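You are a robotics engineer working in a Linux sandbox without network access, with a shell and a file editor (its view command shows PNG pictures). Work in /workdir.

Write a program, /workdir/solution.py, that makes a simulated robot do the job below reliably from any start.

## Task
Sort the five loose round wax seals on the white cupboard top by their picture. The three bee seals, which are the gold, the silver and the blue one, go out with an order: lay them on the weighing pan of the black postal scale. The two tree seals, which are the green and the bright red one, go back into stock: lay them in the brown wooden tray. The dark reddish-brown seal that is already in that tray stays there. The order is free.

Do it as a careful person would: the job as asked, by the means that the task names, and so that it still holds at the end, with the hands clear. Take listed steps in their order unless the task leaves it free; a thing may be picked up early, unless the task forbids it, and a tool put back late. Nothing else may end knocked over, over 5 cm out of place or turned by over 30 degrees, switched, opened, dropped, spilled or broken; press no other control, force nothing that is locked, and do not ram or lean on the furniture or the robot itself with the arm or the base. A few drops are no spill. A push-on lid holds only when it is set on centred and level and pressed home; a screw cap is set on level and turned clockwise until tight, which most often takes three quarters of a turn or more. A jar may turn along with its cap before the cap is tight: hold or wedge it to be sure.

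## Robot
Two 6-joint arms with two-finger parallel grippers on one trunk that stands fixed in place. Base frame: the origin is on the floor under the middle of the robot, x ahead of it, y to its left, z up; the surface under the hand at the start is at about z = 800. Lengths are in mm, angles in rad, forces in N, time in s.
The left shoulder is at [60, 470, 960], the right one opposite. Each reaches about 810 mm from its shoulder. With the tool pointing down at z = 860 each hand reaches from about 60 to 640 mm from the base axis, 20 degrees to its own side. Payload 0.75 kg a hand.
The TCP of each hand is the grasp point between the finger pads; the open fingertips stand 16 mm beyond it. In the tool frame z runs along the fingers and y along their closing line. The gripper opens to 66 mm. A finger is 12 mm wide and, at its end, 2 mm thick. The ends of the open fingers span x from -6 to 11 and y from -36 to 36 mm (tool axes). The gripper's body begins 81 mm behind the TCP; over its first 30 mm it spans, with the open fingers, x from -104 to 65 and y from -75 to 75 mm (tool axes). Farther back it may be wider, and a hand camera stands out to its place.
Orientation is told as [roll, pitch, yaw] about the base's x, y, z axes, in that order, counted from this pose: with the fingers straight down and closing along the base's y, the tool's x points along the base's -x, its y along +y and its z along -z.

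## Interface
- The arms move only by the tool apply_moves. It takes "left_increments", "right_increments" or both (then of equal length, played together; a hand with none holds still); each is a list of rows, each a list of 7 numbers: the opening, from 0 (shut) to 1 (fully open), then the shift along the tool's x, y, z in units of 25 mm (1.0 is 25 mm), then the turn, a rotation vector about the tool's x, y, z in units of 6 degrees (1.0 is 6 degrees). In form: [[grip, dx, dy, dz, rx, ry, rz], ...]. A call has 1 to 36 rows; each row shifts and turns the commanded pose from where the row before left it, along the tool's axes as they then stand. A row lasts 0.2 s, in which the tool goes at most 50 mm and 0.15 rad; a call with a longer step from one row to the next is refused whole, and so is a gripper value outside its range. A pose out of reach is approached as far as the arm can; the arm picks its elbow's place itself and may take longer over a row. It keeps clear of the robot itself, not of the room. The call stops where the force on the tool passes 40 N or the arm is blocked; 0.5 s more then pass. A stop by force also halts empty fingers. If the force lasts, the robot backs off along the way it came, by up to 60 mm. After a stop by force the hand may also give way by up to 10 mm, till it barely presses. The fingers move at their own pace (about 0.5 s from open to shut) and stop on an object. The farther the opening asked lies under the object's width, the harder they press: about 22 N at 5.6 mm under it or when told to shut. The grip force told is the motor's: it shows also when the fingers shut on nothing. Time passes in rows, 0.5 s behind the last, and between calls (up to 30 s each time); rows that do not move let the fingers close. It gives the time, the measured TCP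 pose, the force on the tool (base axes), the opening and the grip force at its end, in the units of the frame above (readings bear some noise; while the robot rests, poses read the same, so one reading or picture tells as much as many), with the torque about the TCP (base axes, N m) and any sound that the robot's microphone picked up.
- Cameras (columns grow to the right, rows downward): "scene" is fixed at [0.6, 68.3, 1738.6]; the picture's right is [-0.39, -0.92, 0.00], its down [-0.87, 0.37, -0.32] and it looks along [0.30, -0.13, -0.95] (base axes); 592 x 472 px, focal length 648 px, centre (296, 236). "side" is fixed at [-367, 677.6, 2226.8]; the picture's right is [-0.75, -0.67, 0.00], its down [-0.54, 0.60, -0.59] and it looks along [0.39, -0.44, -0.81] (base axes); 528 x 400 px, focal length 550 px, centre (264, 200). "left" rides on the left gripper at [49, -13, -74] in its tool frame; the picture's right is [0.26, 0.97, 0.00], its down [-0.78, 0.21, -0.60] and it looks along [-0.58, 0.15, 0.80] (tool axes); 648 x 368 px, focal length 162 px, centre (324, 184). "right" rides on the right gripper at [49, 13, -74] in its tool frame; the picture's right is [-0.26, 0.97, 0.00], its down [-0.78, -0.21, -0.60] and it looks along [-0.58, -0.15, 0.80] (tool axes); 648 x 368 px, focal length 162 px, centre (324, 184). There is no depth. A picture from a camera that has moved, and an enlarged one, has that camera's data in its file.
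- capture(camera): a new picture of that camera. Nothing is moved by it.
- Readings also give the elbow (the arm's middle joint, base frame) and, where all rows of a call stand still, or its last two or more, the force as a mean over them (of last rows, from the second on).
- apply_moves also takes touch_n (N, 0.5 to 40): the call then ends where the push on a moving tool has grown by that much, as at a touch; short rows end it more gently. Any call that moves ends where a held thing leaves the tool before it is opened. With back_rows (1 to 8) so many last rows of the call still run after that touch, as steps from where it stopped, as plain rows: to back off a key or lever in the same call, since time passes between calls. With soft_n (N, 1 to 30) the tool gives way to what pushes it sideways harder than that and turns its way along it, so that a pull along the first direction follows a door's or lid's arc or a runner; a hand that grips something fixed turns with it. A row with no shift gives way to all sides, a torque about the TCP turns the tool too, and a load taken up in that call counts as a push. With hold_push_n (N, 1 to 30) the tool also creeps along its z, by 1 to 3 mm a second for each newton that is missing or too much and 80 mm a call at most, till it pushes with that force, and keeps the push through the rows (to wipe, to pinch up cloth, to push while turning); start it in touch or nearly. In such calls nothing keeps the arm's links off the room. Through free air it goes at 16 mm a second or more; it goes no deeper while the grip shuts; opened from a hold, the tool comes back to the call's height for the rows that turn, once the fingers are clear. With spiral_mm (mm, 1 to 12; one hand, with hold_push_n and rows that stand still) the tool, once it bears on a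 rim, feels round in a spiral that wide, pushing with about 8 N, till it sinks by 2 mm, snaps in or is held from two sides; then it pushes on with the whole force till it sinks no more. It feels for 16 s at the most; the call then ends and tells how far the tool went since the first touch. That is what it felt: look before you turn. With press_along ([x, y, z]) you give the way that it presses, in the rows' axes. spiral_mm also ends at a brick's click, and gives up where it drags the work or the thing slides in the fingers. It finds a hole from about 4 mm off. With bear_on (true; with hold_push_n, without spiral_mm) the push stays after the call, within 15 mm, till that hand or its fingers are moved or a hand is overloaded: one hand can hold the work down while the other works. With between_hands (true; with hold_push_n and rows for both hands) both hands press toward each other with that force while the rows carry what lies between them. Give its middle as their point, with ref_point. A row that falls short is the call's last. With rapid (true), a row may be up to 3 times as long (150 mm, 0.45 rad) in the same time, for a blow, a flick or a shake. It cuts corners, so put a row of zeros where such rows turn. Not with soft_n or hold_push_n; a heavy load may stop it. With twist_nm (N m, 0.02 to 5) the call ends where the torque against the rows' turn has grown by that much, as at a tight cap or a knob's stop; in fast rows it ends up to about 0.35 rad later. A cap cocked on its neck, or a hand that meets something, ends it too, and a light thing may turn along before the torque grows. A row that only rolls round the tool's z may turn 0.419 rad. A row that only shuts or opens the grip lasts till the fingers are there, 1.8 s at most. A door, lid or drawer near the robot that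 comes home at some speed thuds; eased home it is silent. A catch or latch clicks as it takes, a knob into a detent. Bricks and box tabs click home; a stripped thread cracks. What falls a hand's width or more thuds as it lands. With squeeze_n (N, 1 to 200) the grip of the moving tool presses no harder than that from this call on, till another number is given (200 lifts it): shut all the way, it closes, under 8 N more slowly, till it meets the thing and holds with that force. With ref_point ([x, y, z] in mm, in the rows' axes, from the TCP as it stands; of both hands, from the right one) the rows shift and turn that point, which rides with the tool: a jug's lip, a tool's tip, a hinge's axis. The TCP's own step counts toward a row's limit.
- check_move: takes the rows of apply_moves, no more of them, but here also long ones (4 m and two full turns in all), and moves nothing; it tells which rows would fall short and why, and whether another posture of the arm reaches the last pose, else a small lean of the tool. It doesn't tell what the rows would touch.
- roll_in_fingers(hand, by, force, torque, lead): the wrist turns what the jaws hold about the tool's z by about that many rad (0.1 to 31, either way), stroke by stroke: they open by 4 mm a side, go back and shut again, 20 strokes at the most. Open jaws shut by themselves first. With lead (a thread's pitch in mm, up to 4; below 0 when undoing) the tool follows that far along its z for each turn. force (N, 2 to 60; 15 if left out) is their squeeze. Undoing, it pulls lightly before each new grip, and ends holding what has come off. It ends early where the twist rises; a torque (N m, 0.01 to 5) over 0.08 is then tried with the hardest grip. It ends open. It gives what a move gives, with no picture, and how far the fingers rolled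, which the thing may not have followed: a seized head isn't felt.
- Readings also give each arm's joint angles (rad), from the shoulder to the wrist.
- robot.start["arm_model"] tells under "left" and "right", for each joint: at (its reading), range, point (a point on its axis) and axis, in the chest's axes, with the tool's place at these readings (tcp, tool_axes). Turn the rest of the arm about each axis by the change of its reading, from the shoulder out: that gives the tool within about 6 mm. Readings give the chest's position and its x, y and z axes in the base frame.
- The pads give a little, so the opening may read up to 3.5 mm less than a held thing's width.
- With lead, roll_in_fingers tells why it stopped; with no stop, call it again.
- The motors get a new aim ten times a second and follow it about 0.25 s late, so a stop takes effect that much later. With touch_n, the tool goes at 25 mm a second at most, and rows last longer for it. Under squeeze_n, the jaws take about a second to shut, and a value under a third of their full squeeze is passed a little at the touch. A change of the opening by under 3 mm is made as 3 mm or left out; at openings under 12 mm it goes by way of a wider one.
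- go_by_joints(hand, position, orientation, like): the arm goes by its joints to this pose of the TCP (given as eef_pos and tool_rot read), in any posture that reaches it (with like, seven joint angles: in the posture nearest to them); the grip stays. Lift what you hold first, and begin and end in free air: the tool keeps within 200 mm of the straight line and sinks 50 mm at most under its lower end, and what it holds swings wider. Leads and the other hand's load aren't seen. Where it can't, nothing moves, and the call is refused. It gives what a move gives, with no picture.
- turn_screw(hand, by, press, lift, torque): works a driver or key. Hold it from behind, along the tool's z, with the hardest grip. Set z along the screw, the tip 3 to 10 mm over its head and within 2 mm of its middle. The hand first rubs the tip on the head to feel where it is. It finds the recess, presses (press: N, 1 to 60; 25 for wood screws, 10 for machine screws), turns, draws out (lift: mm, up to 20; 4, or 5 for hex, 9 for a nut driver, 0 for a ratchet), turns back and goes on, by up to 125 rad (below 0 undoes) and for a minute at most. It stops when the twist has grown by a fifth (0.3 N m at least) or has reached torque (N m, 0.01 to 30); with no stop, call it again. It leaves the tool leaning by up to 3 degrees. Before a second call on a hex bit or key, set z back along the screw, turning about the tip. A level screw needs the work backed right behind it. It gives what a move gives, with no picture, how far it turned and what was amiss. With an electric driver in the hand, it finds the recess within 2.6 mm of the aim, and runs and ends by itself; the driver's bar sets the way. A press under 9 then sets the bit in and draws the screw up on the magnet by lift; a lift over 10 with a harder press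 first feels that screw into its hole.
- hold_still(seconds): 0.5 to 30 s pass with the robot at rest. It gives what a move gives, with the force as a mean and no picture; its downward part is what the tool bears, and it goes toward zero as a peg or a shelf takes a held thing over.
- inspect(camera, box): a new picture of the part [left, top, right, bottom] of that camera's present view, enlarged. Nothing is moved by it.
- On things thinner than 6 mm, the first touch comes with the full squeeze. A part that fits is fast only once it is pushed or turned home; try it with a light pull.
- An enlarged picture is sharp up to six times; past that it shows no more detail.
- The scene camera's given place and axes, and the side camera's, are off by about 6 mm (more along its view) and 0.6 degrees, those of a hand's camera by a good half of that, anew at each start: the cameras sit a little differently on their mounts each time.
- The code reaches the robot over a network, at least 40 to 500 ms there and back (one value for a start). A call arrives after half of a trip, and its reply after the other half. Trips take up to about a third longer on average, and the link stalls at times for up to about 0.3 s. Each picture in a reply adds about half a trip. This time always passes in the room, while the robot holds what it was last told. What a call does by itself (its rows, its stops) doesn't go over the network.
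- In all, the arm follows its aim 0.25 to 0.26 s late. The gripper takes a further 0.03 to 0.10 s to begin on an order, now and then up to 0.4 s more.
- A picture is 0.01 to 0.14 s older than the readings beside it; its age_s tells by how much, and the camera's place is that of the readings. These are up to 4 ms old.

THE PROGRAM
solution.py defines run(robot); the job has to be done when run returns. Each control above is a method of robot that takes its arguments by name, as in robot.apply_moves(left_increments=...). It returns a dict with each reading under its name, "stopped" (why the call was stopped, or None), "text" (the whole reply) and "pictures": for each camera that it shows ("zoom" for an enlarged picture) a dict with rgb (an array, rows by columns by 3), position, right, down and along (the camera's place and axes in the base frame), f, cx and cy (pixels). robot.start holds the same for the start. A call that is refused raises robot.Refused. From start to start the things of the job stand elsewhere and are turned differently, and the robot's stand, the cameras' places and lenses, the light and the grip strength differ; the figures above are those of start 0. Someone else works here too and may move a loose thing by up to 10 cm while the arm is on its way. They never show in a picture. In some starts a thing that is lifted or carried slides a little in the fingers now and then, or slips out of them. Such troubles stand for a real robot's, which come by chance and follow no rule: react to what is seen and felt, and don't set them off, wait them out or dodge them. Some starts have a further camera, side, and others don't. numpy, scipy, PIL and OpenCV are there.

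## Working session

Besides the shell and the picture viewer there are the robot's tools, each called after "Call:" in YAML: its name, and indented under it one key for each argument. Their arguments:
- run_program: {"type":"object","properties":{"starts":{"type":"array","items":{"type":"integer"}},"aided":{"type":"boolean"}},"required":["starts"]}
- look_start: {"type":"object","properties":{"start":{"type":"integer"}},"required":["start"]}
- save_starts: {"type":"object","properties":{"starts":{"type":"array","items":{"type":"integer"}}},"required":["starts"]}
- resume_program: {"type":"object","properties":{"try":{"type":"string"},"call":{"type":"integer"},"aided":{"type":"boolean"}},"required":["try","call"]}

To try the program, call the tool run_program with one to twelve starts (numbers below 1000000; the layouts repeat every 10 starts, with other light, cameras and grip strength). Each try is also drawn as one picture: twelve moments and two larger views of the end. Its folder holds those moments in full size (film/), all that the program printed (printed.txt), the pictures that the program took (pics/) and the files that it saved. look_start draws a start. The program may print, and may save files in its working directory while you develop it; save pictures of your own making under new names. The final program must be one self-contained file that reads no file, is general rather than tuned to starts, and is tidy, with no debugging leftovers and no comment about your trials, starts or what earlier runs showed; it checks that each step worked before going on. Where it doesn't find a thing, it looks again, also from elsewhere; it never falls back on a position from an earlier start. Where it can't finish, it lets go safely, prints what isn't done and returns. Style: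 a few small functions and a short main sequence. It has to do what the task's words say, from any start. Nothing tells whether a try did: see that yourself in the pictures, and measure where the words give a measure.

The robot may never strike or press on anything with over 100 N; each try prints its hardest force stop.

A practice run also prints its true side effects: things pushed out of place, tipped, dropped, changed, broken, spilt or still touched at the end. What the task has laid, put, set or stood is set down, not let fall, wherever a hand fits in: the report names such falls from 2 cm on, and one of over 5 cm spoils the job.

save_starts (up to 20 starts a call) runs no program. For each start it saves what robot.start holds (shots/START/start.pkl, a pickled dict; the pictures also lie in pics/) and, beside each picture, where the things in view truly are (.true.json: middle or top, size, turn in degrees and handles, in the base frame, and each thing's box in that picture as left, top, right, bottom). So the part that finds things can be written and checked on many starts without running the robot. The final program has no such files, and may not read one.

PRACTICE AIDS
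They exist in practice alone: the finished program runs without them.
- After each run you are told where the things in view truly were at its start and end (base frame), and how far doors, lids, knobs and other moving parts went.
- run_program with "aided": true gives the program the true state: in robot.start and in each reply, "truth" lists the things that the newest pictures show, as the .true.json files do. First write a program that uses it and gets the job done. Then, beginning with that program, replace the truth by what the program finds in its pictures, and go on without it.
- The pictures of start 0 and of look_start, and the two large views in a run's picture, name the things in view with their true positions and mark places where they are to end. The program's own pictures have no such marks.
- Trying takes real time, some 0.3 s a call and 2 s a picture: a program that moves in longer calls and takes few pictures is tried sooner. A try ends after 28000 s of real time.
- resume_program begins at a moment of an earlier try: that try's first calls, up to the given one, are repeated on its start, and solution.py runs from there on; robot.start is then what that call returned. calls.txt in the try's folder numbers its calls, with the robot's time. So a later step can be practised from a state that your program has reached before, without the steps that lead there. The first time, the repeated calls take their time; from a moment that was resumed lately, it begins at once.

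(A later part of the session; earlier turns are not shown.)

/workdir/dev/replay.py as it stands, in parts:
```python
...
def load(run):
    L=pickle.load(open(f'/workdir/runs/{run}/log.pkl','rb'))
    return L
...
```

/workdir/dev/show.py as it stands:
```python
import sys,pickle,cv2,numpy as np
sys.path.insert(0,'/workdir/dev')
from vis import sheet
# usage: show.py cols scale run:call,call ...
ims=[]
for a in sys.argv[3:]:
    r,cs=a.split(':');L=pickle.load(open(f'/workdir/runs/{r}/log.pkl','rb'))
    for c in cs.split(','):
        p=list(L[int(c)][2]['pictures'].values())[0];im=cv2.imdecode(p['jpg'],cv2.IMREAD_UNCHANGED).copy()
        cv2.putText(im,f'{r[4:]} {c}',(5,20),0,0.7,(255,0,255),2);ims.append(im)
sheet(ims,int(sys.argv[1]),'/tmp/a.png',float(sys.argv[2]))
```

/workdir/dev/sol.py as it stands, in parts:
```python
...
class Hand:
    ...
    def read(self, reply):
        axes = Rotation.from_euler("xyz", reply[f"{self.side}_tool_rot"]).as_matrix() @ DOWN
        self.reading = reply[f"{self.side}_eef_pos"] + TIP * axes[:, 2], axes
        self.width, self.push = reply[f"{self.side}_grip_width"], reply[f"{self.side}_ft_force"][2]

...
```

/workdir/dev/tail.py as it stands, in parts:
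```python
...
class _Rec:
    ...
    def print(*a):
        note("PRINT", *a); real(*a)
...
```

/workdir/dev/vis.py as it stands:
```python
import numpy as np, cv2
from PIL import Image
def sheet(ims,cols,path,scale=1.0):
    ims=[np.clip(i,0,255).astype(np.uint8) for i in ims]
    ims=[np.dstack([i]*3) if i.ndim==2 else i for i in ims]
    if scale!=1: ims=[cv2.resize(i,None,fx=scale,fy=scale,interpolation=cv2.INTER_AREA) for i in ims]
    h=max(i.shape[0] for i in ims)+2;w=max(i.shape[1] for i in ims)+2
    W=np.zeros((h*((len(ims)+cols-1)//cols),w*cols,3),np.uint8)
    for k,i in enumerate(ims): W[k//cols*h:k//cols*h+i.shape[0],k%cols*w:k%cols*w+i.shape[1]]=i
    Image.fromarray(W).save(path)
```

View /tmp/a.png

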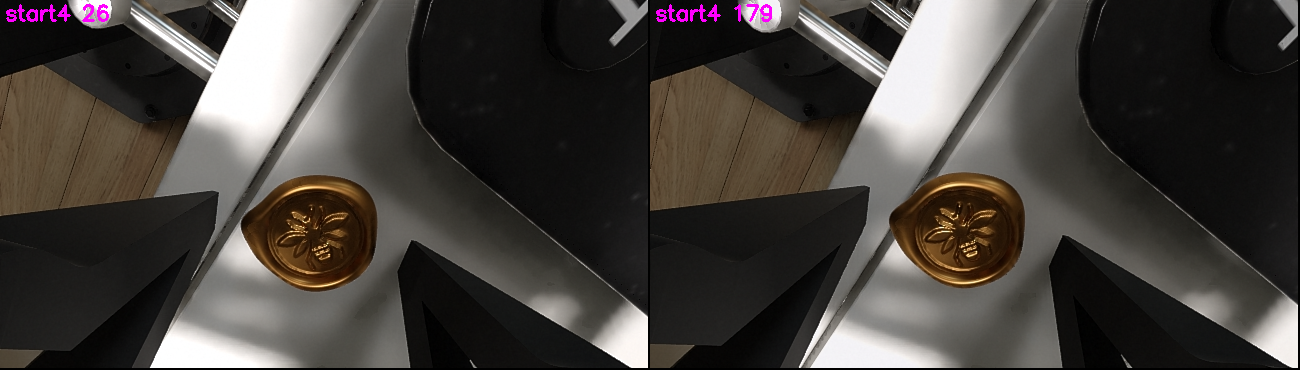

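Call:
run_program:
  starts: [20,21,22,23,27,28,34,36]
  aided: true

```text
start 20: the program ran to its end; ended at 311 s after 218 calls; force stops 0; side effects: none; picture: runs/010_start20/film.png
truly, at the start (base frame, mm): bee wax seal middle [314.0, 47.0, 802.0], turned -59.0 degrees; postal scale pan top [378.0, 170.0, 818.0], turned -90.0 degrees; bee wax seal middle [320.0, 0.0, 802.0], turned -1.0 degrees; bee wax seal middle [423.0, 23.0, 802.0], turned -167.0 degrees; tree wax seal middle [269.0, -72.0, 802.0], turned 14.0 degrees; wax seal tray top [359.0, -225.0, 803.0], turned 175.0 degrees; tree wax seal middle [378.0, -68.0, 802.0], turned 130.0 degrees; postal scale middle [360.0, 170.0, 809.0], turned -90.0 degrees; postal scale tare button middle [274.0, 115.0, 819.0], slid to -0.0 (shut 0.0, open 2.0); wax pellet middle [379.0, 351.0, 805.0], turned -39.0 degrees; wax pellet middle [401.0, 354.0, 805.0], turned 29.0 degrees; wax pellet middle [419.0, 356.0, 805.0], turned 97.0 degrees; wax pellet middle [381.0, 373.0, 805.0], turned -56.0 degrees; wax pellet middle [399.0, 374.0, 805.0], turned 12.0 degrees; wax pellet middle [421.0, 372.0, 805.0], turned 80.0 degrees; wax pellet tray middle [400.0, 380.0, 806.0], turned -90.0 degrees
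truly, at the end (base frame, mm): bee wax seal middle [377.0, 212.0, 820.0], turned -58.0 degrees; postal scale pan top [378.0, 170.0, 818.0], turned -90.0 degrees; bee wax seal middle [380.0, 129.0, 820.0], turned 1.0 degrees; bee wax seal middle [446.0, -51.0, 802.0], turned -169.0 degrees; tree wax seal middle [316.0, -214.0, 805.0], turned -21.0 degrees; wax seal tray top [357.0, -230.0, 803.0], turned 174.0 degrees; tree wax seal middle [394.0, -221.0, 805.0], turned 128.0 degrees; bee seal die middle [300.0, 460.0, 844.0], turned -90.0 degrees; sponge middle [340.0, -400.0, 816.0]; wax pellet middle [384.0, 407.0, 805.0], turned -90.0 degrees; stone tile middle [310.0, 570.0, 804.0], turned -90.0 degrees; wax pellet middle [383.0, 392.0, 805.0], turned -73.0 degrees; wax pellet middle [397.0, 404.0, 805.0], turned -22.0 degrees; wax pellet middle [381.0, 373.0, 805.0], turned -56.0 degrees; wax pellet middle [397.0, 389.0, 805.0], turned -5.0 degrees; wax warmer switch middle [439.0, 510.0, 822.0], turned to 8.0 degrees (shut 8.0, open -8.0)
truly, parts that move: postal scale tare button slides from 0 (shut) to 2 (open) mm: -0 at the start, -0 to -0 on the way, -0 at the end; wax warmer switch turns from 8 (shut) to -8 (open) degrees: 8 at the start, 8 to 8 on the way, 8 at the end; spray bottle trigger turns from 0 (shut) to 20 (open) degrees: -0 at the start, -0 to -0 on the way, -0 at the end; right supply cupboard door turns from 0 (shut) to 108 (open) degrees: 0 at the start, 0 to 0 on the way, 0 at the end
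The blue seal needs another try: it is not where it was.
The blue seal needs another try: the left arm was stopped: None.
The blue seal needs another try: the left arm was stopped: None.
The blue seal needs another try: the left arm was stopped: None.
The blue seal needs another try: the left arm was stopped: None.
The blue seal needs another try: the left arm was stopped: None.
The blue seal needs another try: the left arm was stopped: None.
Not sorted: blue.

start 21: the program ran to its end; ended at 347 s after 198 calls; force stops 1, the hardest at 40 N; side effects: none; picture: runs/010_start21/film.png
truly, at the start (base frame, mm): bee wax seal middle [319.0, 83.0, 802.0], turned -43.0 degrees; postal scale pan top [428.0, 220.0, 818.0], turned -90.0 degrees; bee wax seal middle [314.0, 33.0, 802.0], turned 3.0 degrees; bee wax seal middle [392.0, 90.0, 802.0], turned -144.0 degrees; tree wax seal middle [375.0, -17.0, 802.0], turned 132.0 degrees; wax seal tray top [431.0, -205.0, 803.0], turned 9.0 degrees; tree wax seal middle [466.0, -17.0, 802.0], turned -26.0 degrees; postal scale tare button middle [324.0, 165.0, 819.0], slid to -0.0 (shut 0.0, open 2.0); postal scale middle [410.0, 220.0, 809.0], turned -90.0 degrees; tree wax seal middle [435.0, -175.0, 805.0], turned -151.0 degrees; wax seal tray middle [431.0, -205.0, 809.0], turned 9.0 degrees; mug middle [565.0, 45.0, 847.0], turned 180.0 degrees; sponge middle [390.0, -350.0, 816.0]; paste brush middle [560.0, -180.0, 806.0], turned -90.0 degrees; spray bottle trigger middle [630.0, -319.0, 980.0], turned to -0.0 degrees (shut 0.0, open 20.0); wax pellet middle [451.0, 404.0, 805.0], turned 29.0 degrees
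truly, at the end (base frame, mm): bee wax seal middle [389.0, 180.0, 820.0], turned -44.0 degrees; postal scale pan top [428.0, 220.0, 818.0], turned -90.0 degrees; bee wax seal middle [431.0, 238.0, 820.0], turned 9.0 degrees; bee wax seal middle [390.0, 264.0, 820.0], turned -143.0 degrees; tree wax seal middle [457.0, -223.0, 805.0], turned 153.0 degrees; wax seal tray top [431.0, -208.0, 803.0], turned 9.0 degrees; tree wax seal middle [404.0, -220.0, 805.0], turned -39.0 degrees; bee seal die middle [350.0, 510.0, 844.0], turned -90.0 degrees; sponge middle [390.0, -350.0, 816.0]; wax pellet middle [434.0, 457.0, 805.0], turned -90.0 degrees; wax pellet middle [433.0, 442.0, 805.0], turned -73.0 degrees; wax pellet middle [431.0, 423.0, 805.0], turned -56.0 degrees; wax pellet middle [429.0, 401.0, 805.0], turned -39.0 degrees; wax pellet middle [447.0, 454.0, 805.0], turned -22.0 degrees; wax pellet middle [447.0, 439.0, 805.0], turned -5.0 degrees; wax pellet middle [449.0, 424.0, 805.0], turned 12.0 degrees
truly, parts that move: postal scale tare button slides from 0 (shut) to 2 (open) mm: -0 at the start, -0 to -0 on the way, -0 at the end; spray bottle trigger turns from 0 (shut) to 20 (open) degrees: -0 at the start, -0 to -0 on the way, -0 at the end; right supply cupboard door turns from 0 (shut) to 108 (open) degrees: 0 at the start, 0 to 0 on the way, 0 at the end
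The silver seal needs another try: the left arm was stopped: stopped in row 1 (left hand): the force on the tool passed its limit at 40 N (the readings are from after the stop); the commanded pose is now the measured one.
All five seals are sorted.

start 22: the program ran to its end; ended at 288 s after 171 calls; force stops 0; side effects: none; picture: runs/010_start22/film.png
truly, at the start (base frame, mm): bee wax seal middle [329.0, 99.0, 802.0], turned 27.0 degrees; postal scale pan top [378.0, 220.0, 818.0], turned -90.0 degrees; bee wax seal middle [270.0, 50.0, 802.0], turned 92.0 degrees; bee wax seal middle [364.0, 17.0, 802.0], turned -164.0 degrees; tree wax seal middle [312.0, -52.0, 802.0], turned -176.0 degrees; wax seal tray top [394.0, -177.0, 803.0], turned 105.0 degrees; tree wax seal middle [389.0, -27.0, 802.0], turned -15.0 degrees; postal scale middle [360.0, 220.0, 809.0], turned -90.0 degrees; postal scale tare button middle [274.0, 165.0, 819.0], slid to -0.0 (shut 0.0, open 2.0); tree wax seal middle [364.0, -176.0, 805.0], turned -55.0 degrees; mug middle [515.0, 45.0, 847.0], turned 180.0 degrees; wax pellet middle [379.0, 401.0, 805.0], turned -39.0 degrees; wax pellet middle [401.0, 404.0, 805.0], turned 29.0 degrees; wax pellet middle [419.0, 406.0, 805.0], turned 97.0 degrees; wax seal tray middle [394.0, -177.0, 809.0], turned 105.0 degrees; dye dish middle [595.0, 170.0, 815.0], turned -90.0 degrees
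truly, at the end (base frame, mm): bee wax seal middle [343.0, 178.0, 820.0], turned 28.0 degrees; postal scale pan top [378.0, 220.0, 818.0], turned -90.0 degrees; bee wax seal middle [339.0, 254.0, 820.0], turned 92.0 degrees; bee wax seal middle [381.0, 226.0, 820.0], turned -159.0 degrees; tree wax seal middle [397.0, -217.0, 805.0], turned -140.0 degrees; wax seal tray top [392.0, -180.0, 803.0], turned 105.0 degrees; tree wax seal middle [410.0, -148.0, 805.0], turned -32.0 degrees; bee seal die middle [300.0, 510.0, 844.0], turned -90.0 degrees; sponge middle [340.0, -350.0, 816.0]; wax pellet middle [383.0, 442.0, 805.0], turned -73.0 degrees; wax pellet middle [381.0, 423.0, 805.0], turned -56.0 degrees; wax pellet middle [379.0, 401.0, 805.0], turned -39.0 degrees; wax pellet middle [397.0, 439.0, 805.0], turned -5.0 degrees; wax pellet middle [399.0, 424.0, 805.0], turned 12.0 degrees; wax pellet tray middle [400.0, 430.0, 806.0], turned -90.0 degrees; wax pellet middle [401.0, 404.0, 805.0], turned 29.0 degrees
truly, parts that move: postal scale tare button slides from 0 (shut) to 2 (open) mm: -0 at the start, -0 to -0 on the way, -0 at the end; spray bottle trigger turns from 0 (shut) to 20 (open) degrees: -0 at the start, -0 to -0 on the way, -0 at the end; right supply cupboard door turns from 0 (shut) to 108 (open) degrees: 0 at the start, 0 to 0 on the way, 0 at the end
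All five seals are sorted.

start 23: the program ran to its end; ended at 301 s after 181 calls; force stops 0; side effects: none; picture: runs/010_start23/film.png
truly, at the start (base frame, mm): bee wax seal middle [301.0, 71.0, 802.0], turned 70.0 degrees; postal scale pan top [378.0, 220.0, 818.0], turned -90.0 degrees; bee wax seal middle [286.0, 19.0, 802.0], turned 108.0 degrees; bee wax seal middle [360.0, 35.0, 802.0], turned -66.0 degrees; tree wax seal middle [270.0, -154.0, 802.0], turned 8.0 degrees; wax seal tray top [393.0, -205.0, 803.0], turned -91.0 degrees; tree wax seal middle [328.0, -18.0, 802.0], turned 21.0 degrees; postal scale middle [360.0, 220.0, 809.0], turned -90.0 degrees; wax seal tray middle [393.0, -205.0, 809.0], turned -91.0 degrees; wax pellet middle [419.0, 406.0, 805.0], turned 97.0 degrees; wax pellet middle [401.0, 404.0, 805.0], turned 29.0 degrees; paste tin middle [590.0, 300.0, 811.0], turned -90.0 degrees; tree wax seal middle [421.0, -214.0, 805.0], turned 109.0 degrees; wax pellet middle [379.0, 401.0, 805.0], turned -39.0 degrees; wax pellet middle [421.0, 422.0, 805.0], turned 80.0 degrees; wax pellet middle [399.0, 424.0, 805.0], turned 12.0 degrees
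truly, at the end (base frame, mm): bee wax seal middle [342.0, 208.0, 820.0], turned 70.0 degrees; postal scale pan top [378.0, 220.0, 818.0], turned -90.0 degrees; bee wax seal middle [385.0, 263.0, 820.0], turned 110.0 degrees; bee wax seal middle [384.0, 181.0, 820.0], turned -69.0 degrees; tree wax seal middle [370.0, -237.0, 805.0], turned -11.0 degrees; wax seal tray top [391.0, -205.0, 803.0], turned -90.0 degrees; tree wax seal middle [404.0, -164.0, 805.0], turned 30.0 degrees; bee seal die middle [300.0, 510.0, 844.0], turned -90.0 degrees; sponge middle [340.0, -350.0, 816.0]; wax pellet middle [384.0, 457.0, 805.0], turned -90.0 degrees; wax pellet middle [383.0, 442.0, 805.0], turned -73.0 degrees; wax pellet middle [381.0, 423.0, 805.0], turned -56.0 degrees; wax pellet middle [379.0, 401.0, 805.0], turned -39.0 degrees; wax pellet middle [397.0, 454.0, 805.0], turned -22.0 degrees; wax pellet middle [397.0, 439.0, 805.0], turned -5.0 degrees; wax pellet middle [399.0, 424.0, 805.0], turned 12.0 degrees
truly, parts that move: postal scale tare button slides from 0 (shut) to 2 (open) mm: -0 at the start, -0 to -0 on the way, -0 at the end; spray bottle trigger turns from 0 (shut) to 20 (open) degrees: -0 at the start, -0 to -0 on the way, -0 at the end; right supply cupboard door turns from 0 (shut) to 108 (open) degrees: 0 at the start, 0 to 0 on the way, 0 at the end; wax warmer switch turns from 8 (shut) to -8 (open) degrees: 8 at the start, 8 to 8 on the way, 8 at the end
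The gold seal needs another try: the left hand does not see all it needs.
All five seals are sorted.

start 27: the program ran to its end; ended at 258 s after 190 calls; force stops 0; side effects: none; picture: runs/010_start27/film.png
truly, at the start (base frame, mm): bee wax seal middle [332.0, 82.0, 802.0], turned 20.0 degrees; postal scale pan top [428.0, 220.0, 818.0], turned -90.0 degrees; bee wax seal middle [371.0, 11.0, 802.0], turned -48.0 degrees; bee wax seal middle [448.0, 69.0, 802.0], turned 16.0 degrees; tree wax seal middle [314.0, -37.0, 802.0], turned 84.0 degrees; wax seal tray top [432.0, -187.0, 803.0], turned 72.0 degrees; tree wax seal middle [392.0, -50.0, 802.0], turned 169.0 degrees; postal scale tare button middle [324.0, 165.0, 819.0], slid to -0.0 (shut 0.0, open 2.0); postal scale middle [410.0, 220.0, 809.0], turned -90.0 degrees; tree wax seal middle [407.0, -170.0, 805.0], turned -88.0 degrees; mug middle [565.0, 45.0, 847.0], turned 180.0 degrees; wax seal tray middle [432.0, -187.0, 809.0], turned 72.0 degrees; wax pellet middle [451.0, 404.0, 805.0], turned 29.0 degrees; wax pellet middle [431.0, 423.0, 805.0], turned -56.0 degrees; wax pellet middle [449.0, 424.0, 805.0], turned 12.0 degrees; wax pellet tray middle [450.0, 430.0, 806.0], turned -90.0 degrees
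truly, at the end (base frame, mm): bee wax seal middle [389.0, 179.0, 820.0], turned 20.0 degrees; postal scale pan top [428.0, 220.0, 818.0], turned -90.0 degrees; bee wax seal middle [432.0, 210.0, 820.0], turned -107.0 degrees; bee wax seal middle [430.0, 259.0, 820.0], turned 18.0 degrees; tree wax seal middle [459.0, -163.0, 805.0], turned 131.0 degrees; wax seal tray top [431.0, -186.0, 803.0], turned 71.0 degrees; tree wax seal middle [433.0, -234.0, 805.0], turned 166.0 degrees; bee seal die middle [350.0, 510.0, 844.0], turned -90.0 degrees; sponge middle [390.0, -350.0, 816.0]; wax pellet tray middle [450.0, 430.0, 806.0], turned -90.0 degrees; stone tile middle [360.0, 620.0, 804.0], turned -90.0 degrees; wax warmer switch middle [489.0, 560.0, 822.0], turned to 8.0 degrees (shut 8.0, open -8.0); postal scale middle [410.0, 220.0, 809.0], turned -90.0 degrees; melting spoon middle [550.0, 618.0, 852.0], turned -90.0 degrees; wax warmer middle [537.0, 603.0, 826.0], turned -90.0 degrees; postal scale tare button middle [324.0, 165.0, 819.0], slid to -0.0 (shut 0.0, open 2.0)
truly, parts that move: postal scale tare button slides from 0 (shut) to 2 (open) mm: -0 at the start, -0 to -0 on the way, -0 at the end; spray bottle trigger turns from 0 (shut) to 20 (open) degrees: -0 at the start, -0 to -0 on the way, -0 at the end; right supply cupboard door turns from 0 (shut) to 108 (open) degrees: 0 at the start, 0 to 0 on the way, 0 at the end; wax warmer switch turns from 8 (shut) to -8 (open) degrees: 8 at the start, 8 to 8 on the way, 8 at the end
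The silver seal needs another try: the left arm was stopped: stopped in row 8 (left hand): the held thing left the tool; the commanded pose is now the measured one.
All five seals are sorted.

start 28: the program ran to its end; ended at 303 s after 180 calls; force stops 0; side effects: none; picture: runs/010_start28/film.png
truly, at the start (base frame, mm): bee wax seal middle [315.0, 128.0, 802.0], turned 98.0 degrees; postal scale pan top [378.0, 270.0, 818.0], turned -90.0 degrees; bee wax seal middle [315.0, 63.0, 802.0], turned 8.0 degrees; bee wax seal middle [366.0, 93.0, 802.0], turned 156.0 degrees; tree wax seal middle [271.0, -22.0, 802.0], turned -86.0 degrees; wax seal tray top [363.0, -173.0, 803.0], turned 6.0 degrees; tree wax seal middle [342.0, -5.0, 802.0], turned -165.0 degrees; postal scale middle [360.0, 270.0, 809.0], turned -90.0 degrees; tree wax seal middle [368.0, -144.0, 805.0], turned -154.0 degrees; wax seal tray middle [363.0, -173.0, 809.0], turned 6.0 degrees; wax pellet middle [379.0, 451.0, 805.0], turned -39.0 degrees; postal scale tare button middle [274.0, 215.0, 819.0], slid to -0.0 (shut 0.0, open 2.0); wax pellet middle [382.0, 473.0, 805.0], turned -56.0 degrees; paste tin middle [590.0, 350.0, 811.0], turned -90.0 degrees; wax pellet tray middle [400.0, 480.0, 806.0], turned -90.0 degrees; dye dish middle [595.0, 220.0, 815.0], turned -90.0 degrees
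truly, at the end (base frame, mm): bee wax seal middle [377.0, 227.0, 820.0], turned 98.0 degrees; postal scale pan top [378.0, 270.0, 818.0], turned -90.0 degrees; bee wax seal middle [376.0, 312.0, 820.0], turned 8.0 degrees; bee wax seal middle [335.0, 263.0, 820.0], turned 146.0 degrees; tree wax seal middle [321.0, -171.0, 805.0], turned -92.0 degrees; wax seal tray top [364.0, -176.0, 803.0], turned 6.0 degrees; tree wax seal middle [394.0, -198.0, 805.0], turned -139.0 degrees; bee seal die middle [300.0, 560.0, 844.0], turned -90.0 degrees; wax pellet middle [379.0, 451.0, 805.0], turned -39.0 degrees; wax pellet middle [382.0, 473.0, 805.0], turned -56.0 degrees; wax pellet middle [383.0, 492.0, 805.0], turned -73.0 degrees; wax pellet middle [384.0, 507.0, 805.0], turned -90.0 degrees; wax pellet middle [399.0, 474.0, 805.0], turned 12.0 degrees; wax pellet middle [401.0, 454.0, 805.0], turned 29.0 degrees; wax pellet middle [397.0, 489.0, 805.0], turned -5.0 degrees; wax pellet middle [397.0, 504.0, 805.0], turned -22.0 degrees
truly, parts that move: postal scale tare button slides from 0 (shut) to 2 (open) mm: -0 at the start, -0 to -0 on the way, -0 at the end; wax warmer switch turns from 8 (shut) to -8 (open) degrees: 8 at the start, 8 to 8 on the way, 8 at the end; spray bottle trigger turns from 0 (shut) to 20 (open) degrees: -0 at the start, -0 to -0 on the way, -0 at the end; right supply cupboard door turns from 0 (shut) to 108 (open) degrees: 0 at the start, 0 to 0 on the way, 0 at the end; left supply cupboard door turns from 0 (shut) to 108 (open) degrees: 0 at the start, 0 to 0 on the way, 0 at the end
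The green seal needs another try: the right hand does not see all it needs.
All five seals are sorted.

start 34: the program ran to its end; ended at 244 s after 169 calls; force stops 0; side effects: none; picture: runs/010_start34/film.png
truly, at the start (base frame, mm): bee wax seal middle [266.0, 100.0, 802.0], turned 58.0 degrees; postal scale pan top [378.0, 220.0, 818.0], turned -90.0 degrees; bee wax seal middle [311.0, 31.0, 802.0], turned 70.0 degrees; bee wax seal middle [350.0, 48.0, 802.0], turned -2.0 degrees; tree wax seal middle [286.0, -11.0, 802.0], turned 70.0 degrees; wax seal tray top [389.0, -170.0, 803.0], turned -176.0 degrees; tree wax seal middle [373.0, -58.0, 802.0], turned -9.0 degrees; postal scale middle [360.0, 220.0, 809.0], turned -90.0 degrees; postal scale tare button middle [274.0, 165.0, 819.0], slid to -0.0 (shut 0.0, open 2.0); wax seal tray middle [389.0, -170.0, 809.0], turned -176.0 degrees; tree wax seal middle [383.0, -199.0, 805.0], turned 24.0 degrees; paste brush middle [510.0, -180.0, 806.0], turned -90.0 degrees; wax pellet middle [379.0, 401.0, 805.0], turned -39.0 degrees; mug middle [515.0, 45.0, 847.0], turned 180.0 degrees; spray bottle trigger middle [580.0, -319.0, 980.0], turned to -0.0 degrees (shut 0.0, open 20.0); sponge middle [340.0, -350.0, 816.0]
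truly, at the end (base frame, mm): bee wax seal middle [381.0, 180.0, 820.0], turned 55.0 degrees; postal scale pan top [378.0, 220.0, 818.0], turned -90.0 degrees; bee wax seal middle [377.0, 266.0, 820.0], turned 65.0 degrees; bee wax seal middle [338.0, 206.0, 820.0], turned -4.0 degrees; tree wax seal middle [356.0, -137.0, 805.0], turned 96.0 degrees; wax seal tray top [388.0, -170.0, 803.0], turned -176.0 degrees; tree wax seal middle [414.0, -155.0, 805.0], turned -5.0 degrees; bee seal die middle [300.0, 510.0, 844.0], turned -90.0 degrees; sponge middle [340.0, -350.0, 816.0]; wax pellet middle [384.0, 457.0, 805.0], turned -90.0 degrees; wax pellet middle [383.0, 442.0, 805.0], turned -73.0 degrees; wax pellet middle [381.0, 423.0, 805.0], turned -56.0 degrees; wax pellet middle [379.0, 401.0, 805.0], turned -39.0 degrees; wax pellet middle [397.0, 454.0, 805.0], turned -22.0 degrees; wax pellet middle [397.0, 439.0, 805.0], turned -5.0 degrees; wax pellet middle [399.0, 424.0, 805.0], turned 12.0 degrees
truly, parts that move: postal scale tare button slides from 0 (shut) to 2 (open) mm: -0 at the start, -0 to -0 on the way, -0 at the end; spray bottle trigger turns from 0 (shut) to 20 (open) degrees: -0 at the start, -0 to -0 on the way, -0 at the end; wax warmer switch turns from 8 (shut) to -8 (open) degrees: 8 at the start, 8 to 8 on the way, 8 at the end; right supply cupboard door turns from 0 (shut) to 108 (open) degrees: 0 at the start, 0 to 0 on the way, 0 at the end
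All five seals are sorted.

start 36: the program ran to its end; ended at 266 s after 192 calls; force stops 0; side effects: none; picture: runs/010_start36/film.png
truly, at the start (base frame, mm): bee wax seal middle [285.0, 96.0, 802.0], turned -127.0 degrees; postal scale pan top [378.0, 220.0, 818.0], turned -90.0 degrees; bee wax seal middle [268.0, 48.0, 802.0], turned 1.0 degrees; bee wax seal middle [358.0, 78.0, 802.0], turned 34.0 degrees; tree wax seal middle [295.0, -28.0, 802.0], turned -14.0 degrees; wax seal tray top [344.0, -206.0, 803.0], turned -94.0 degrees; tree wax seal middle [340.0, -49.0, 802.0], turned -41.0 degrees; postal scale tare button middle [274.0, 165.0, 819.0], slid to -0.0 (shut 0.0, open 2.0); postal scale middle [360.0, 220.0, 809.0], turned -90.0 degrees; wax seal tray middle [344.0, -206.0, 809.0], turned -94.0 degrees; tree wax seal middle [372.0, -217.0, 805.0], turned 106.0 degrees; mug middle [515.0, 45.0, 847.0], turned 180.0 degrees; wax pellet middle [379.0, 401.0, 805.0], turned -39.0 degrees; paste brush middle [510.0, -180.0, 806.0], turned -90.0 degrees; wax pellet middle [401.0, 404.0, 805.0], turned 29.0 degrees; wax pellet middle [419.0, 406.0, 805.0], turned 97.0 degrees
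truly, at the end (base frame, mm): bee wax seal middle [339.0, 236.0, 820.0], turned -169.0 degrees; postal scale pan top [378.0, 220.0, 818.0], turned -90.0 degrees; bee wax seal middle [341.0, 184.0, 820.0], turned 0.0 degrees; bee wax seal middle [383.0, 262.0, 820.0], turned 28.0 degrees; tree wax seal middle [356.0, -158.0, 805.0], turned 0.0 degrees; wax seal tray top [343.0, -206.0, 803.0], turned -94.0 degrees; tree wax seal middle [323.0, -234.0, 805.0], turned -47.0 degrees; bee seal die middle [300.0, 510.0, 844.0], turned -90.0 degrees; sponge middle [340.0, -350.0, 816.0]; wax pellet tray middle [400.0, 430.0, 806.0], turned -90.0 degrees; stone tile middle [310.0, 620.0, 804.0], turned -90.0 degrees; wax warmer switch middle [439.0, 560.0, 822.0], turned to 8.0 degrees (shut 8.0, open -8.0); melting spoon middle [500.0, 619.0, 852.0], turned -90.0 degrees; wax warmer middle [487.0, 603.0, 826.0], turned -90.0 degrees; postal scale middle [360.0, 220.0, 809.0], turned -90.0 degrees; tree wax seal middle [371.0, -216.0, 805.0], turned 106.0 degrees
truly, parts that move: postal scale tare button slides from 0 (shut) to 2 (open) mm: -0 at the start, -0 to -0 on the way, -0 at the end; right supply cupboard door turns from 0 (shut) to 108 (open) degrees: 0 at the start, 0 to 0 on the way, 0 at the end; spray bottle trigger turns from 0 (shut) to 20 (open) degrees: -0 at the start, -0 to -0 on the way, -0 at the end; wax warmer switch turns from 8 (shut) to -8 (open) degrees: 8 at the start, 8 to 8 on the way, 8 at the end
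The gold seal needs another try: it is not where it was.
All five seals are sorted.
```

```bash
cd /workdir && python dev/rep.py '.' 010_start20 | awk '/PRINT.*not where/{f=1} f' | grep -v -E ' place | seals ' | awk '/===== blue/{n++} n==1' | head -12 | cut -c1-190; echo; grep -B7 -A3 'PRINT' runs/010_start21/trace.txt | head -16 | cut -c1-200;  python dev/rep.py 'TRUE|PRINT|=====|at touch|gripped' 010_start21 010_start27 | head -40
```

```text
161 ===== blue
161 grasp (3.05 8.47 15.77 False -13.96 24)
161 spot (16.17 16.55 [336.5 151.5 818. ])
162 drive left 225.80 cmd [452.1 -49.6 952.6] read [431.5 -25.7 963.7] true [424.9 -31.6 961.1] tilt [-18.4  -1. ] F [-6.1, 9.8, 1.2] w 50.30 None
163 drive left 227.50 cmd [452.1 -49.6 912.6] read [428.1 -25.7 900.6] true [421.5 -31.6 898. ] tilt [-17.    0.5] F [20.0, -32.3, 2.0] w 50.30 None
163 PRINT The blue seal needs another try: the left arm was stopped: None.
164 drive left 229.10 cmd [428.1 -25.7 950. ] read [427.7 -24.8 972.5] true [421.1 -30.7 970. ] tilt [-18.7  -1. ] F [-11.9, 20.4, -5.5] w 50.30 None
165 drive left 233.70 cmd [ 280.  460. 1030.] read [ 277.7  463.  1030.5] true [ 271.   457.1 1028. ] tilt [ 1.  -4.5] F [7.7, -0.2, 0.2] w 50.30 None
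170 drive left 239.30 cmd [350.  50. 985.] read [ 346.8   52.  1004.9] true [ 340.1   46.1 1002.4] tilt [ 0.8 -3.9] F [-13.0, 21.1, -9.8] w 50.30 None
171 locate left ['red', 'green', 'brown', 'silver', 'gold'] 5 0.44 [-7.3 -6.  -2.9] [-2.1  2.   1.7] sd [1.8 1.7 0.9 0.3 0.5 0.1]

[53] drive left 91.90 cmd [313.9  35.2 794.6] read [316.5  33.8 804.1] true [303.9  15.1 802.6] tilt [-0.7 -0.1] F [0.8, -1.7, 5.2] w 50.40 None
[54] drive left 93.40 cmd [314.8  35.2 792.1] read [315.8  34.5 800.5] true [303.2  15.9 799. ] tilt [-0.4  0. ] F [-5.1, 6.2, 7.4] w 50.80 None
[55] drive left 94.90 cmd [316.1  34.6 789.6] read [315.8  34.2 800.5] true [303.2  15.6 799. ] tilt [-0.4  0. ] F [-9.8, 14.9, 9.4] w 51.10 None
[56] drive left 96.40 cmd [316.1  34.6 787.1] read [315.8  34.  800.5] true [303.2  15.4 799. ] tilt [-0.4 -0.1] F [-11.4, 15.7, 10.9] w 51.40 None
[57] locate left ['silver'] 1 0.01 [-12.2 -18.2  -1.4] [ 0.1 -0.7  0.7] sd [1.8 0.7 3.  0.8 0.8 2. ]
[57] at touch -0.97 [-1.1 -0.9 -1.3]
[58] drive left 98.10 cmd [316.1  34.6 787.1] read [316.9  35.5 800.5] true [304.7  17.3 800.1] tilt [-0.4  0.2] F [-4.7, 8.4, -0.5] w 45.80 stopped in row 1 (left hand): the force on the tool passed 
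[58] PRINT The silver seal needs another try: the left arm was stopped: stopped in row 1 (left hand): the force on the tool passed its limit at 40 N (the readings are from after the stop); the command
[59] drive left 99.60 cmd [316.9  35.5 798. ] read [317.3  34.8 800.4] true [305.1  16.7 800. ] tilt [-0.5  0. ] F [6.7, -8.9, 4.9] w 30.80 None
[60] drive left 101.10 cmd [316.9  35.5 802. ] read [317.2  34.8 800.4] true [305.   16.7 800. ] tilt [-0.5  0. ] F [5.4, -6.8, 0.9] w 30.80 None
[61] drive left 103.10 cmd [316.9  35.5 802. ] read [317.   35.  800.5] true [304.8  16.9 800.1] tilt [-0.5  0. ] F [0.0, 0.9, 0.7] w 42.70 None
--
[191] drive left 335.80 cmd [432.4 240.6 810.7] read [433.  237.6 818.3] true [420.3 219.7 817.8] tilt [-0.7 -1. ] F [-8.8, 4.6, 7.6] w 30.80 None
[192] drive left 338.40 cmd [432.4 240.6 810.7] read [432.4 237.3 818.7] true [419.6 219.5 818.2] tilt [-0.4 -1.1] F [5.2, -3.7, 1.2] w 42.70 None
[193] drive left 341.10 cmd [432.4 240.6 950. ] read [429.4 240.2 936.5] true [416.7 222.3 936. ] tilt [ 1.9 -0. ] F [0.2, -0.4, -9.2] w 42.70 None
[194] drive left 344.40 cmd [ 280.  460. 1030.] read [ 286.4  459.6 1026.7] true [ 273.6  441.7 1026.2] tilt [-0.4 -0.9] F [12.1, -2.4, 4.1] w 42.70 None
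======= 010_start21
13 ===== gold
25 at touch 0.59 [-0.8  0.5  0.1]
26 gripped 30.40
38    TRUE bee wax seal [389. 180. 820.] tilt 0
44 ===== silver
57 at touch -0.97 [-1.1 -0.9 -1.3]
58 PRINT The silver seal needs another try: the left arm was stopped: stopped in row 1 (left hand): the force on the tool passed its limit at 40 N (the readings are from aft
70 ===== blue
83 at touch -0.32 [-0.2  0.7 -0.6]
84 gripped 30.40
96    TRUE bee wax seal [390. 264. 820.] tilt 0
104 ===== green
117 at touch 0.90 [ 1.2 -0.9  1.3]
118 gripped 30.80
130    TRUE tree wax seal [ 404. -220.  805.] tilt 0
135    TRUE tree wax seal [ 436. -178.  805.] tilt 0
135    TRUE wax seal tray [ 432. -208.  809.] tilt 0
136 ===== red
149 at touch -1.22 [ 0.2  0.4 -0.7]
150 gripped 30.40
162    TRUE tree wax seal [ 457. -223.  805.] tilt 0
168 ===== silver
181 at touch -1.34 [-0.4 -0.7 -1.5]
182 gripped 30.80
195    TRUE bee wax seal [431. 238. 820.] tilt 0
198 PRINT All five seals are sorted.
======= 010_start27
11 ===== gold
21 at touch 4.93 [-0.9  1.1  4.7]
22 gripped 30.80
34    TRUE bee wax seal [389. 179. 820.] tilt 0
40 ===== silver
51 at touch 2.41 [0.  0.3 2.4]
52 gripped 30.80
54 PRINT The silver seal needs another try: the left arm was stopped: stopped in row 8 (left hand): the held thing left the tool; the commanded pose is now the measured one.
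57    TRUE bee wax seal [362.  13. 802.] tilt 0
63 ===== blue
74 at touch 2.96 [0.7 0.5 2.7]
75 gripped 30.50
```

```bash
cd /workdir && grep -E 'mount|locate|PRINT|place' runs/010_start23/trace.txt | head -24 | cut -c1-170; echo; grep -B24 PRINT runs/010_start28/trace.txt | head -25 | grep -v drive| cut -c1-190; grep mount runs/010_start28/trace.txt
```

```text
[2] mount left [-9.9  3.5  5.2] 0.96
[4] mount right [-4.8  1.  -3.7] 0.82
[8] place left 0.93 [364. 226.] 0.00
[8] place right 0.87 [ 394. -198.] 90.00
[10] locate left ['green', 'blue', 'gold', 'brown', 'silver'] 5 1.48 [-0.6  2.1 -0.9] [ 1.2 -0.9  6.2] sd [8.3 3.5 2.6 1.  2.6 0.2]
[12] locate left ['blue', 'gold', 'green', 'silver'] 4 0.26 [ 2.2  2.7 -1.2] [ 0.9 -0.1  6.3] sd [4.7 2.  1.8 0.5 1.5 0.4]
[14] locate left ['blue'] 1 0.08 [ 1.5  4.  -1.4] [ 1.  -0.2  6.1] sd [4.8 2.6 2.3 0.6 1.5 1.1]
[16] locate left ['blue'] 1 0.00 [ 1.5  3.9 -1.4] [ 1.  -0.2  6.1] sd [5.8 3.6 2.7 0.7 1.5 1.1]
[18] locate left [] 0 0.00 [ 1.5  3.9 -1.4] [ 1.  -0.2  6.1] sd [7.  5.4 3.1 0.8 1.6 1.6]
[18] PRINT The gold seal needs another try: the left hand does not see all it needs.
[23] place left 0.92 [364. 226.] 0.00
[23] place right 0.87 [ 394. -198.] 90.00
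[25] locate left ['green', 'blue', 'gold', 'brown', 'silver'] 5 0.39 [ 1.4  2.9 -1.3] [ 0.9 -0.2  6.2] sd [4.6 1.9 1.8 0.5 1.4 0.2]
[27] locate left ['gold', 'green', 'blue', 'silver'] 4 0.11 [ 1.7  2.4 -1.2] [ 0.9 -0.3  6.6] sd [3.7 1.8 1.7 0.5 1.1 0.4]
[28] place left 1.04 [364. 226.] 0.00
[28] place right 1.24 [ 394. -198.] 90.00
[31] locate left ['gold', 'blue', 'green', 'silver', 'brown'] 5 2.16 [ 1.7  6.1 -0.2] [ 0.7 -1.   5.7] sd [1.7 0.9 1.5 0.4 0.9 0.2]
[33] locate left ['gold', 'green', 'silver'] 3 0.75 [ 0.3  6.3 -1.2] [ 0.7 -1.   5.1] sd [0.9 0.7 1.3 0.5 0.9 0.5]
[35] locate left ['silver'] 1 0.06 [-0.7  5.3 -1.2] [ 0.7 -1.1  5.1] sd [0.9 0.9 1.9 0.6 1.  1.3]
[40] locate left ['silver'] 1 0.01 [-1.2  5.3 -1.2] [ 0.7 -1.1  5.1] sd [1.1 1.1 2.4 0.7 1.  1.7]
[56] place left 0.92 [364. 226.] 0.00
[56] place right 0.87 [ 394. -198.] 90.00
[58] locate left ['blue', 'green', 'gold', 'brown'] 4 0.58 [-0.9  2.7 -2.1] [ 1.  -0.9  6. ] sd [2.5 1.4 1.6 0.4 0.8 0.2]
[59] place left 1.31 [364. 226.] 0.00

[96] set down 0.07 [-0.1 -0.  -0.1]
[104] place left 0.93 [360. 262.] 0.00
[104] place right 0.94 [ 368. -184.] 6.00
[104] seals {'brown': ([372.2, -153.1, 805.0], 0.77), 'green': ([344.5, -15.0, 802.0], 0.7), 'red': ([274.5, -32.0, 802.0], 0.7), 'blue': ([335.1, 253.9, 820.0], 0.88), 'gold': ([377.3, 218.
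[106] locate right ['green', 'red', 'gold', 'brown'] 4 1.60 [ 10.1 -10.6  -0.7] [-0.8  3.1  2.2] sd [6.  1.4 1.2 0.4 1.8 0.2]
[108] locate right ['red', 'green'] 2 0.79 [ 7.2 -9.7  0.4] [-1.   2.   1.8] sd [5.5 1.6 1.7 0.5 1.6 0.7]
[110] locate right ['green', 'brown'] 2 0.24 [ 5.4 -9.1 -0.1] [-1.   1.7  2.5] sd [4.1 1.9 1.8 0.6 1.4 0.4]
[112] locate right ['green', 'brown'] 2 0.36 [ 7.4 -7.7 -0.5] [-1.3  1.7  2.3] sd [4.7 1.8 2.1 0.5 1.4 0.4]
[114] locate right [] 0 0.00 [ 7.4 -7.7 -0.5] [-1.3  1.7  2.3] sd [6.2 4.4 2.6 0.6 1.4 1.2]
[114] PRINT The green seal needs another try: the right hand does not see all it needs.
[2] mount left [ 0.8 -2.  -2. ] 0.94
[4] mount right [-6.6 -0.4  6.6] 0.86
```

```bash
cd /workdir && python - <<'EOF'
import pickle
L=pickle.load(open('runs/010_start20/log.pkl','rb'))
print(L[162][2]['text'][:700]); print([k for k in L[162][2]]); print(len(L[162][1]['left_increments']))
print(L[163][2]['text'][:300])
EOF
grep -E ' grasp ' runs/010_start21/trace.txt; grep -h -E ' grasp ' runs/009*/trace.txt runs/010*/trace.txt | awk '{print $5,$NF}' | sort -n | head -30 | tr '\n' ';'; python dev/show.py 2 1 010_start21:57,181
```

```text
clock: 225.8
left_eef_pos: [426.0, -24.9, 978.7]
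left_tool_rot: [0.028, -0.355, -0.223]
left_ft_force: [-6.1, 9.8, 1.2]
left_wrist_torque: [0.3, 0.39, 0.1]
left_grip_width: 50.3
left_grip_force: 0.1
left_joint angles: [1.021, 0.977, 0.0, 0.295, -0.271, 1.635, 0.752]
left_elbow: [207.0, 229.9, 1078.1]
left hand out of reach, approached as far as the arm can: row 5 (row 5: the arm is stretched; short by 30.0 mm and 0.105 rad)
right_eef_pos: [280.2, -460.6, 1043.1]
right_tool_rot: [0.017, 0.005, -0.002]
right_ft_force: [8.2, 1.4, 0.8]
right_wrist_torque: [0.04, -0.24, -0.02]
right_grip_width: 43.7
right_grip_force: 0.1
right_joint angles: [0.028, -0.456, 0.0, 2.068, 0.017, 1.532, 0.028]
right_e
['stopped', 'text', 'clock', 'left_eef_pos', 'left_tool_rot', 'left_ft_force', 'left_wrist_torque', 'left_grip_width', 'left_grip_force', 'left_joint angles', 'left_elbow', 'left hand out of reach, approached as far as the arm can', 'right_eef_pos', 'right_tool_rot', 'right_ft_force', 'right_wrist_torque', 'right_grip_width', 'right_grip_force', 'right_joint angles', 'right_elbow', "left joints allow a turn about the tool's z of", 'chest position', 'chest axes', 'truth', 'pictures']
7
clock: 227.5
left_eef_pos: [422.9, -25.3, 915.7]
left_tool_rot: [0.056, -0.33, -0.239]
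left_ft_force: [20.0, -32.3, 2.0]
left_mean force: [19.81, -32.21, 2.52]
left_wrist_torque: [0.31, 0.34, 0.09]
left_grip_width: 50.3
left_grip_force: 0.1
left_joint angles: [1.026, 0.916, 0.0, 0.625, -0.276, 1.41,
[13] grasp (8.00 12.31 127.78 True -58.37 0)
[44] grasp (10.75 11.00 86.46 False -11.68 0)
[70] grasp (12.00 10.05 87.41 0 -50.99 0)
[104] grasp (9.28 11.00 25.25 0 47.93 9)
[136] grasp (12.00 13.00 42.54 0 55.11 0)
[168] grasp (10.75 11.00 86.71 False -11.51 0)
13.68 24);13.83 24);14.70 24);14.92 24);15.09 24);15.77 24);25.25 9);29.55 3);32.31 0);35.32 6);36.07 0);36.15 0);37.74 0);39.04 0);42.28 0);42.54 0);46.97 0);47.44 0);50.82 9);52.18 0);54.14 0);59.28 0);66.91 0);67.84 0);67.99 9);69.44 9);76.55 0);77.14 0);78.10 0);79.34 0);
```

View /tmp/a.png

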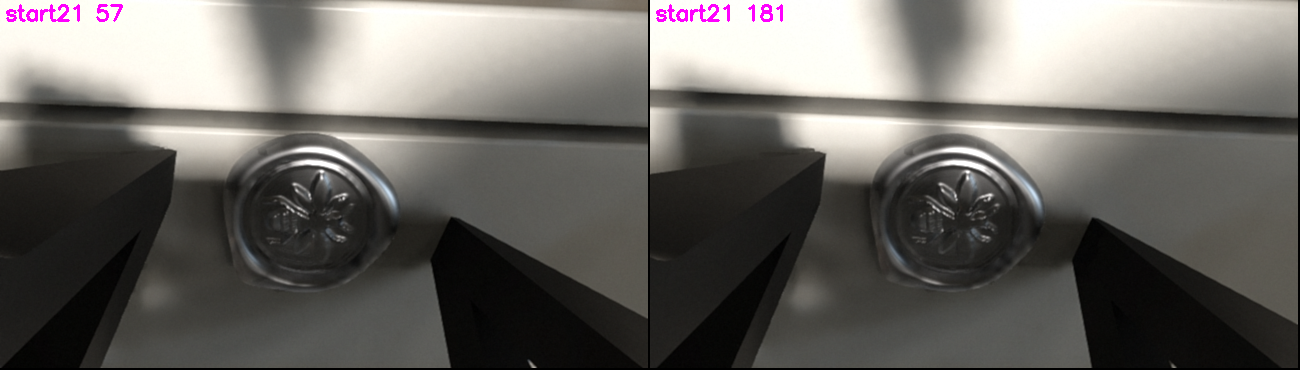

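```bash
cd /workdir && cat > dev/stats.py <<'EOF'
import sys,re,glob,pickle,numpy as np
from scipy.spatial.transform import Rotation
np.set_printoptions(precision=1,suppress=True,linewidth=200)
for r in sorted(sum((glob.glob(f'runs/{p}*') for p in sys.argv[1:]),[])):
    T=open(r+'/trace.txt').read().split('\n');out=[]
    F=lambda l:np.array(eval(re.search(r' F (\[.*?\])',l)[1]))
    for i,l in enumerate(T):
        if 'at touch' in l:
            d=[x for x in T[:i] if ' drive ' in x][-1]
            c=T[i+1] if ' drive ' in T[i+1] else None
            out.append(f"{np.hypot(*F(d)[:2]):.0f},{F(d)[2]:.0f}>"+(f"{np.hypot(*F(c)[:2]):.0f},{F(c)[2]:.0f}" if c else '-'))
    print(r[5:],*out)
EOF
python dev/stats.py 007 009 010; python - <<'EOF'
import pickle,glob,numpy as np
for r in sorted(glob.glob('/workdir/runs/009*')+glob.glob('/workdir/runs/010*')):
    L=pickle.load(open(r+'/log.pkl','rb'))
    o=[(i,v[:70]) for i,(n,k,x) in enumerate(L) for kk,v in x.items() if 'reach' in kk or 'short' in kk]
    e=min(min(x[s+'_joint angles'][3] for s in('left','right')) for n,k,x in L if 'left_joint angles' in x)
    print(r[-11:],e,o[:2])
print({kk for n,k,x in L for kk in x})
EOF
sed -n '/^\[17[6-9]\] dr/p;/^\[18[0-2]\] dr/p' runs/010_start21/trace.txt | cut -c1-170
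```

```text
007_start0 2,13>8,14 3,8>13,11 6,10>11,6 4,13>15,8 10,16>4,15
007_start2 3,16>7,15 3,11>10,12 1,17>12,11 2,19>7,16 10,15>3,10
007_start7 1,13>4,12 8,11>7,10 7,10>4,12 1,5>3,8 10,14>1,13 8,16>8,11
009_start4 2,13>5,15 10,11>2,12 12,14>17,10 11,11>17,7 23,10>19,7 2,14>5,16
009_start5 2,10>3,9 18,12>7,7 24,9>16,8 3,14>1,13 10,12>9,10
009_start6 1,12>2,11 6,15>7,11 9,11>8,9 16,13>13,10 6,11>3,11
009_start9 7,12>8,9 26,9>24,6 15,11>10,10 14,11>25,7 16,12>9,12
010_start20 6,12>13,10 18,10>11,7 18,12>23,8 22,11>18,10
010_start21 14,10>15,8 19,11>10,-0 7,12>21,9 8,12>4,9 7,10>3,11 12,13>7,12
010_start22 1,14>5,15 6,11>12,9 7,10>14,7 9,14>5,9 2,11>2,12
010_start23 4,11>8,8 9,11>6,11 15,13>7,11 1,18>6,15 2,13>4,10
010_start27 2,10>4,9 12,11>8,11 3,12>8,8 18,10>5,12 4,14>5,14 2,13>15,10
010_start28 7,15>6,13 0,13>4,12 5,12>5,12 2,13>5,13 28,10>17,10
010_start34 3,10>7,10 4,10>2,10 7,11>8,8 22,11>7,11 10,15>7,10
010_start36 13,11>9,10 3,10>3,11 5,14>9,15 7,11>11,9 2,14>2,12
/009_start4 0.909 []
/009_start5 0.333 []
/009_start6 0.902 []
/009_start9 0.456 []
010_start20 0.246 [(162, 'row 5 (row 5: the arm is stretched; short by 30.0 mm and 0.105 rad)'), (173, 'row 5 (row 5: the arm is stretched; short by 25.0 mm and 0.087 rad)')]
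010_start21 0.281 []
010_start22 0.696 []
010_start23 0.915 []
010_start27 0.588 []
010_start28 0.761 []
010_start34 0.913 []
010_start36 0.909 []
{'right_grip_force', '3.35 times; it has an f, cx and cy of its own', '2.88 times; it has an f, cx and cy of its own', 'chest position', 'right_wrist_torque', '1.67 times; it has an f, cx and cy of its own', 'clock', '1.41 times; it has an f, cx and cy of its own', '3.68 times; it has an f, cx and cy of its own', '2.52 times; it has an f, cx and cy of its own', 'truth', '2.94 times; it has an f, cx and cy of its own', '3.54 times; it has an f, cx and cy of its own', 'left_ft_force', '1.59 times; it has an f, cx and cy of its own', 'right_grip_width', 'left_wrist_torque', '1.60 times; it has an f, cx and cy of its own', '1.55 times; it has an f, cx and cy of its own', '1.81 times; it has an f, cx and cy of its own', '1.68 times; it has an f, cx and cy of its own', '1.48 times; it has an f, cx and cy of its own', 'pictures', '1.89 times; it has an f, cx and cy of its own', '2.24 times; it has an f, cx and cy of its own', '2.14 times; it has an f, cx and cy of its own', 'taken', 'text', 'left_mean force', '1.96 times; it has an f, cx and cy of its own', '3.92 times; it has an f, cx and cy of its own', 'right_elbow', '1.34 times; it has an f, cx and cy of its own', '3.09 times; it has an f, cx and cy of its own', '3.15 times; it has an f, cx and cy of its own', 'right_mean force', 'right_eef_pos', '4.54 times; it has an f, cx and cy of its own', 'left_elbow', '2.49 times; it has an f, cx and cy of its own', 'left_tool_rot', '2.61 times; it has an f, cx and cy of its own', '2.12 times; it has an f, cx and cy of its own', 'right_ft_force', '3.17 times; it has an f, cx and cy of its own', '2.50 times; it has an f, cx and cy of its own',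 'arm_model', '1.69 times; it has an f, cx and cy of its own', "left joints allow a turn about the tool's z of", 'left_grip_width', '1.52 times; it has an f, cx and cy of its own', '2.30 times; it has an f, cx and cy of its own', 'left_grip_force', 'chest axes', 'left_joint angles', 'right_tool_rot', 'right_joint angles', "right joints allow a turn about the tool's z of", '1.42 times; it has an f, cx and cy of its own', '2.36 times; it has an f, cx and cy of its own', '1.40 times; it has an f, cx and cy of its own', 'stopped', 'left_eef_pos'}
[176] drive left 309.20 cmd [315.9  36.6 798.1] read [318.7  34.1 808.6] true [305.1  15.2 806.7] tilt [-0.6 -0.6] F [3.0, -2.5, 6.7] w 49.70 None
[177] drive left 310.80 cmd [316.6  37.6 795.6] read [318.   35.1 803.8] true [304.4  16.2 801.9] tilt [-0.6 -0.6] F [1.7, -3.4, 5.0] w 49.70 None
[178] drive left 312.30 cmd [317.7  37.9 793.1] read [318.1  35.5 800.6] true [304.5  16.7 798.7] tilt [-0.5 -0.3] F [-3.8, 4.4, 6.0] w 49.70 None
[179] drive left 314.10 cmd [318.9  37.8 790.6] read [318.2  35.3 800.6] true [304.6  16.5 798.7] tilt [-0.5 -0.5] F [-5.9, 6.7, 8.7] w 50.00 None
[180] drive left 315.60 cmd [318.9  37.8 788.1] read [318.2  35.1 800.6] true [304.6  16.3 798.7] tilt [-0.5 -0.5] F [-6.9, 10.4, 13.2] w 50.40 None
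[182] drive left 318.00 cmd [318.9  37.8 788.1] read [321.6  35.7 800.5] true [308.9  17.9 800. ] tilt [-0.6 -0.6] F [-3.3, 6.5, 12.4] w 30.80 None
```

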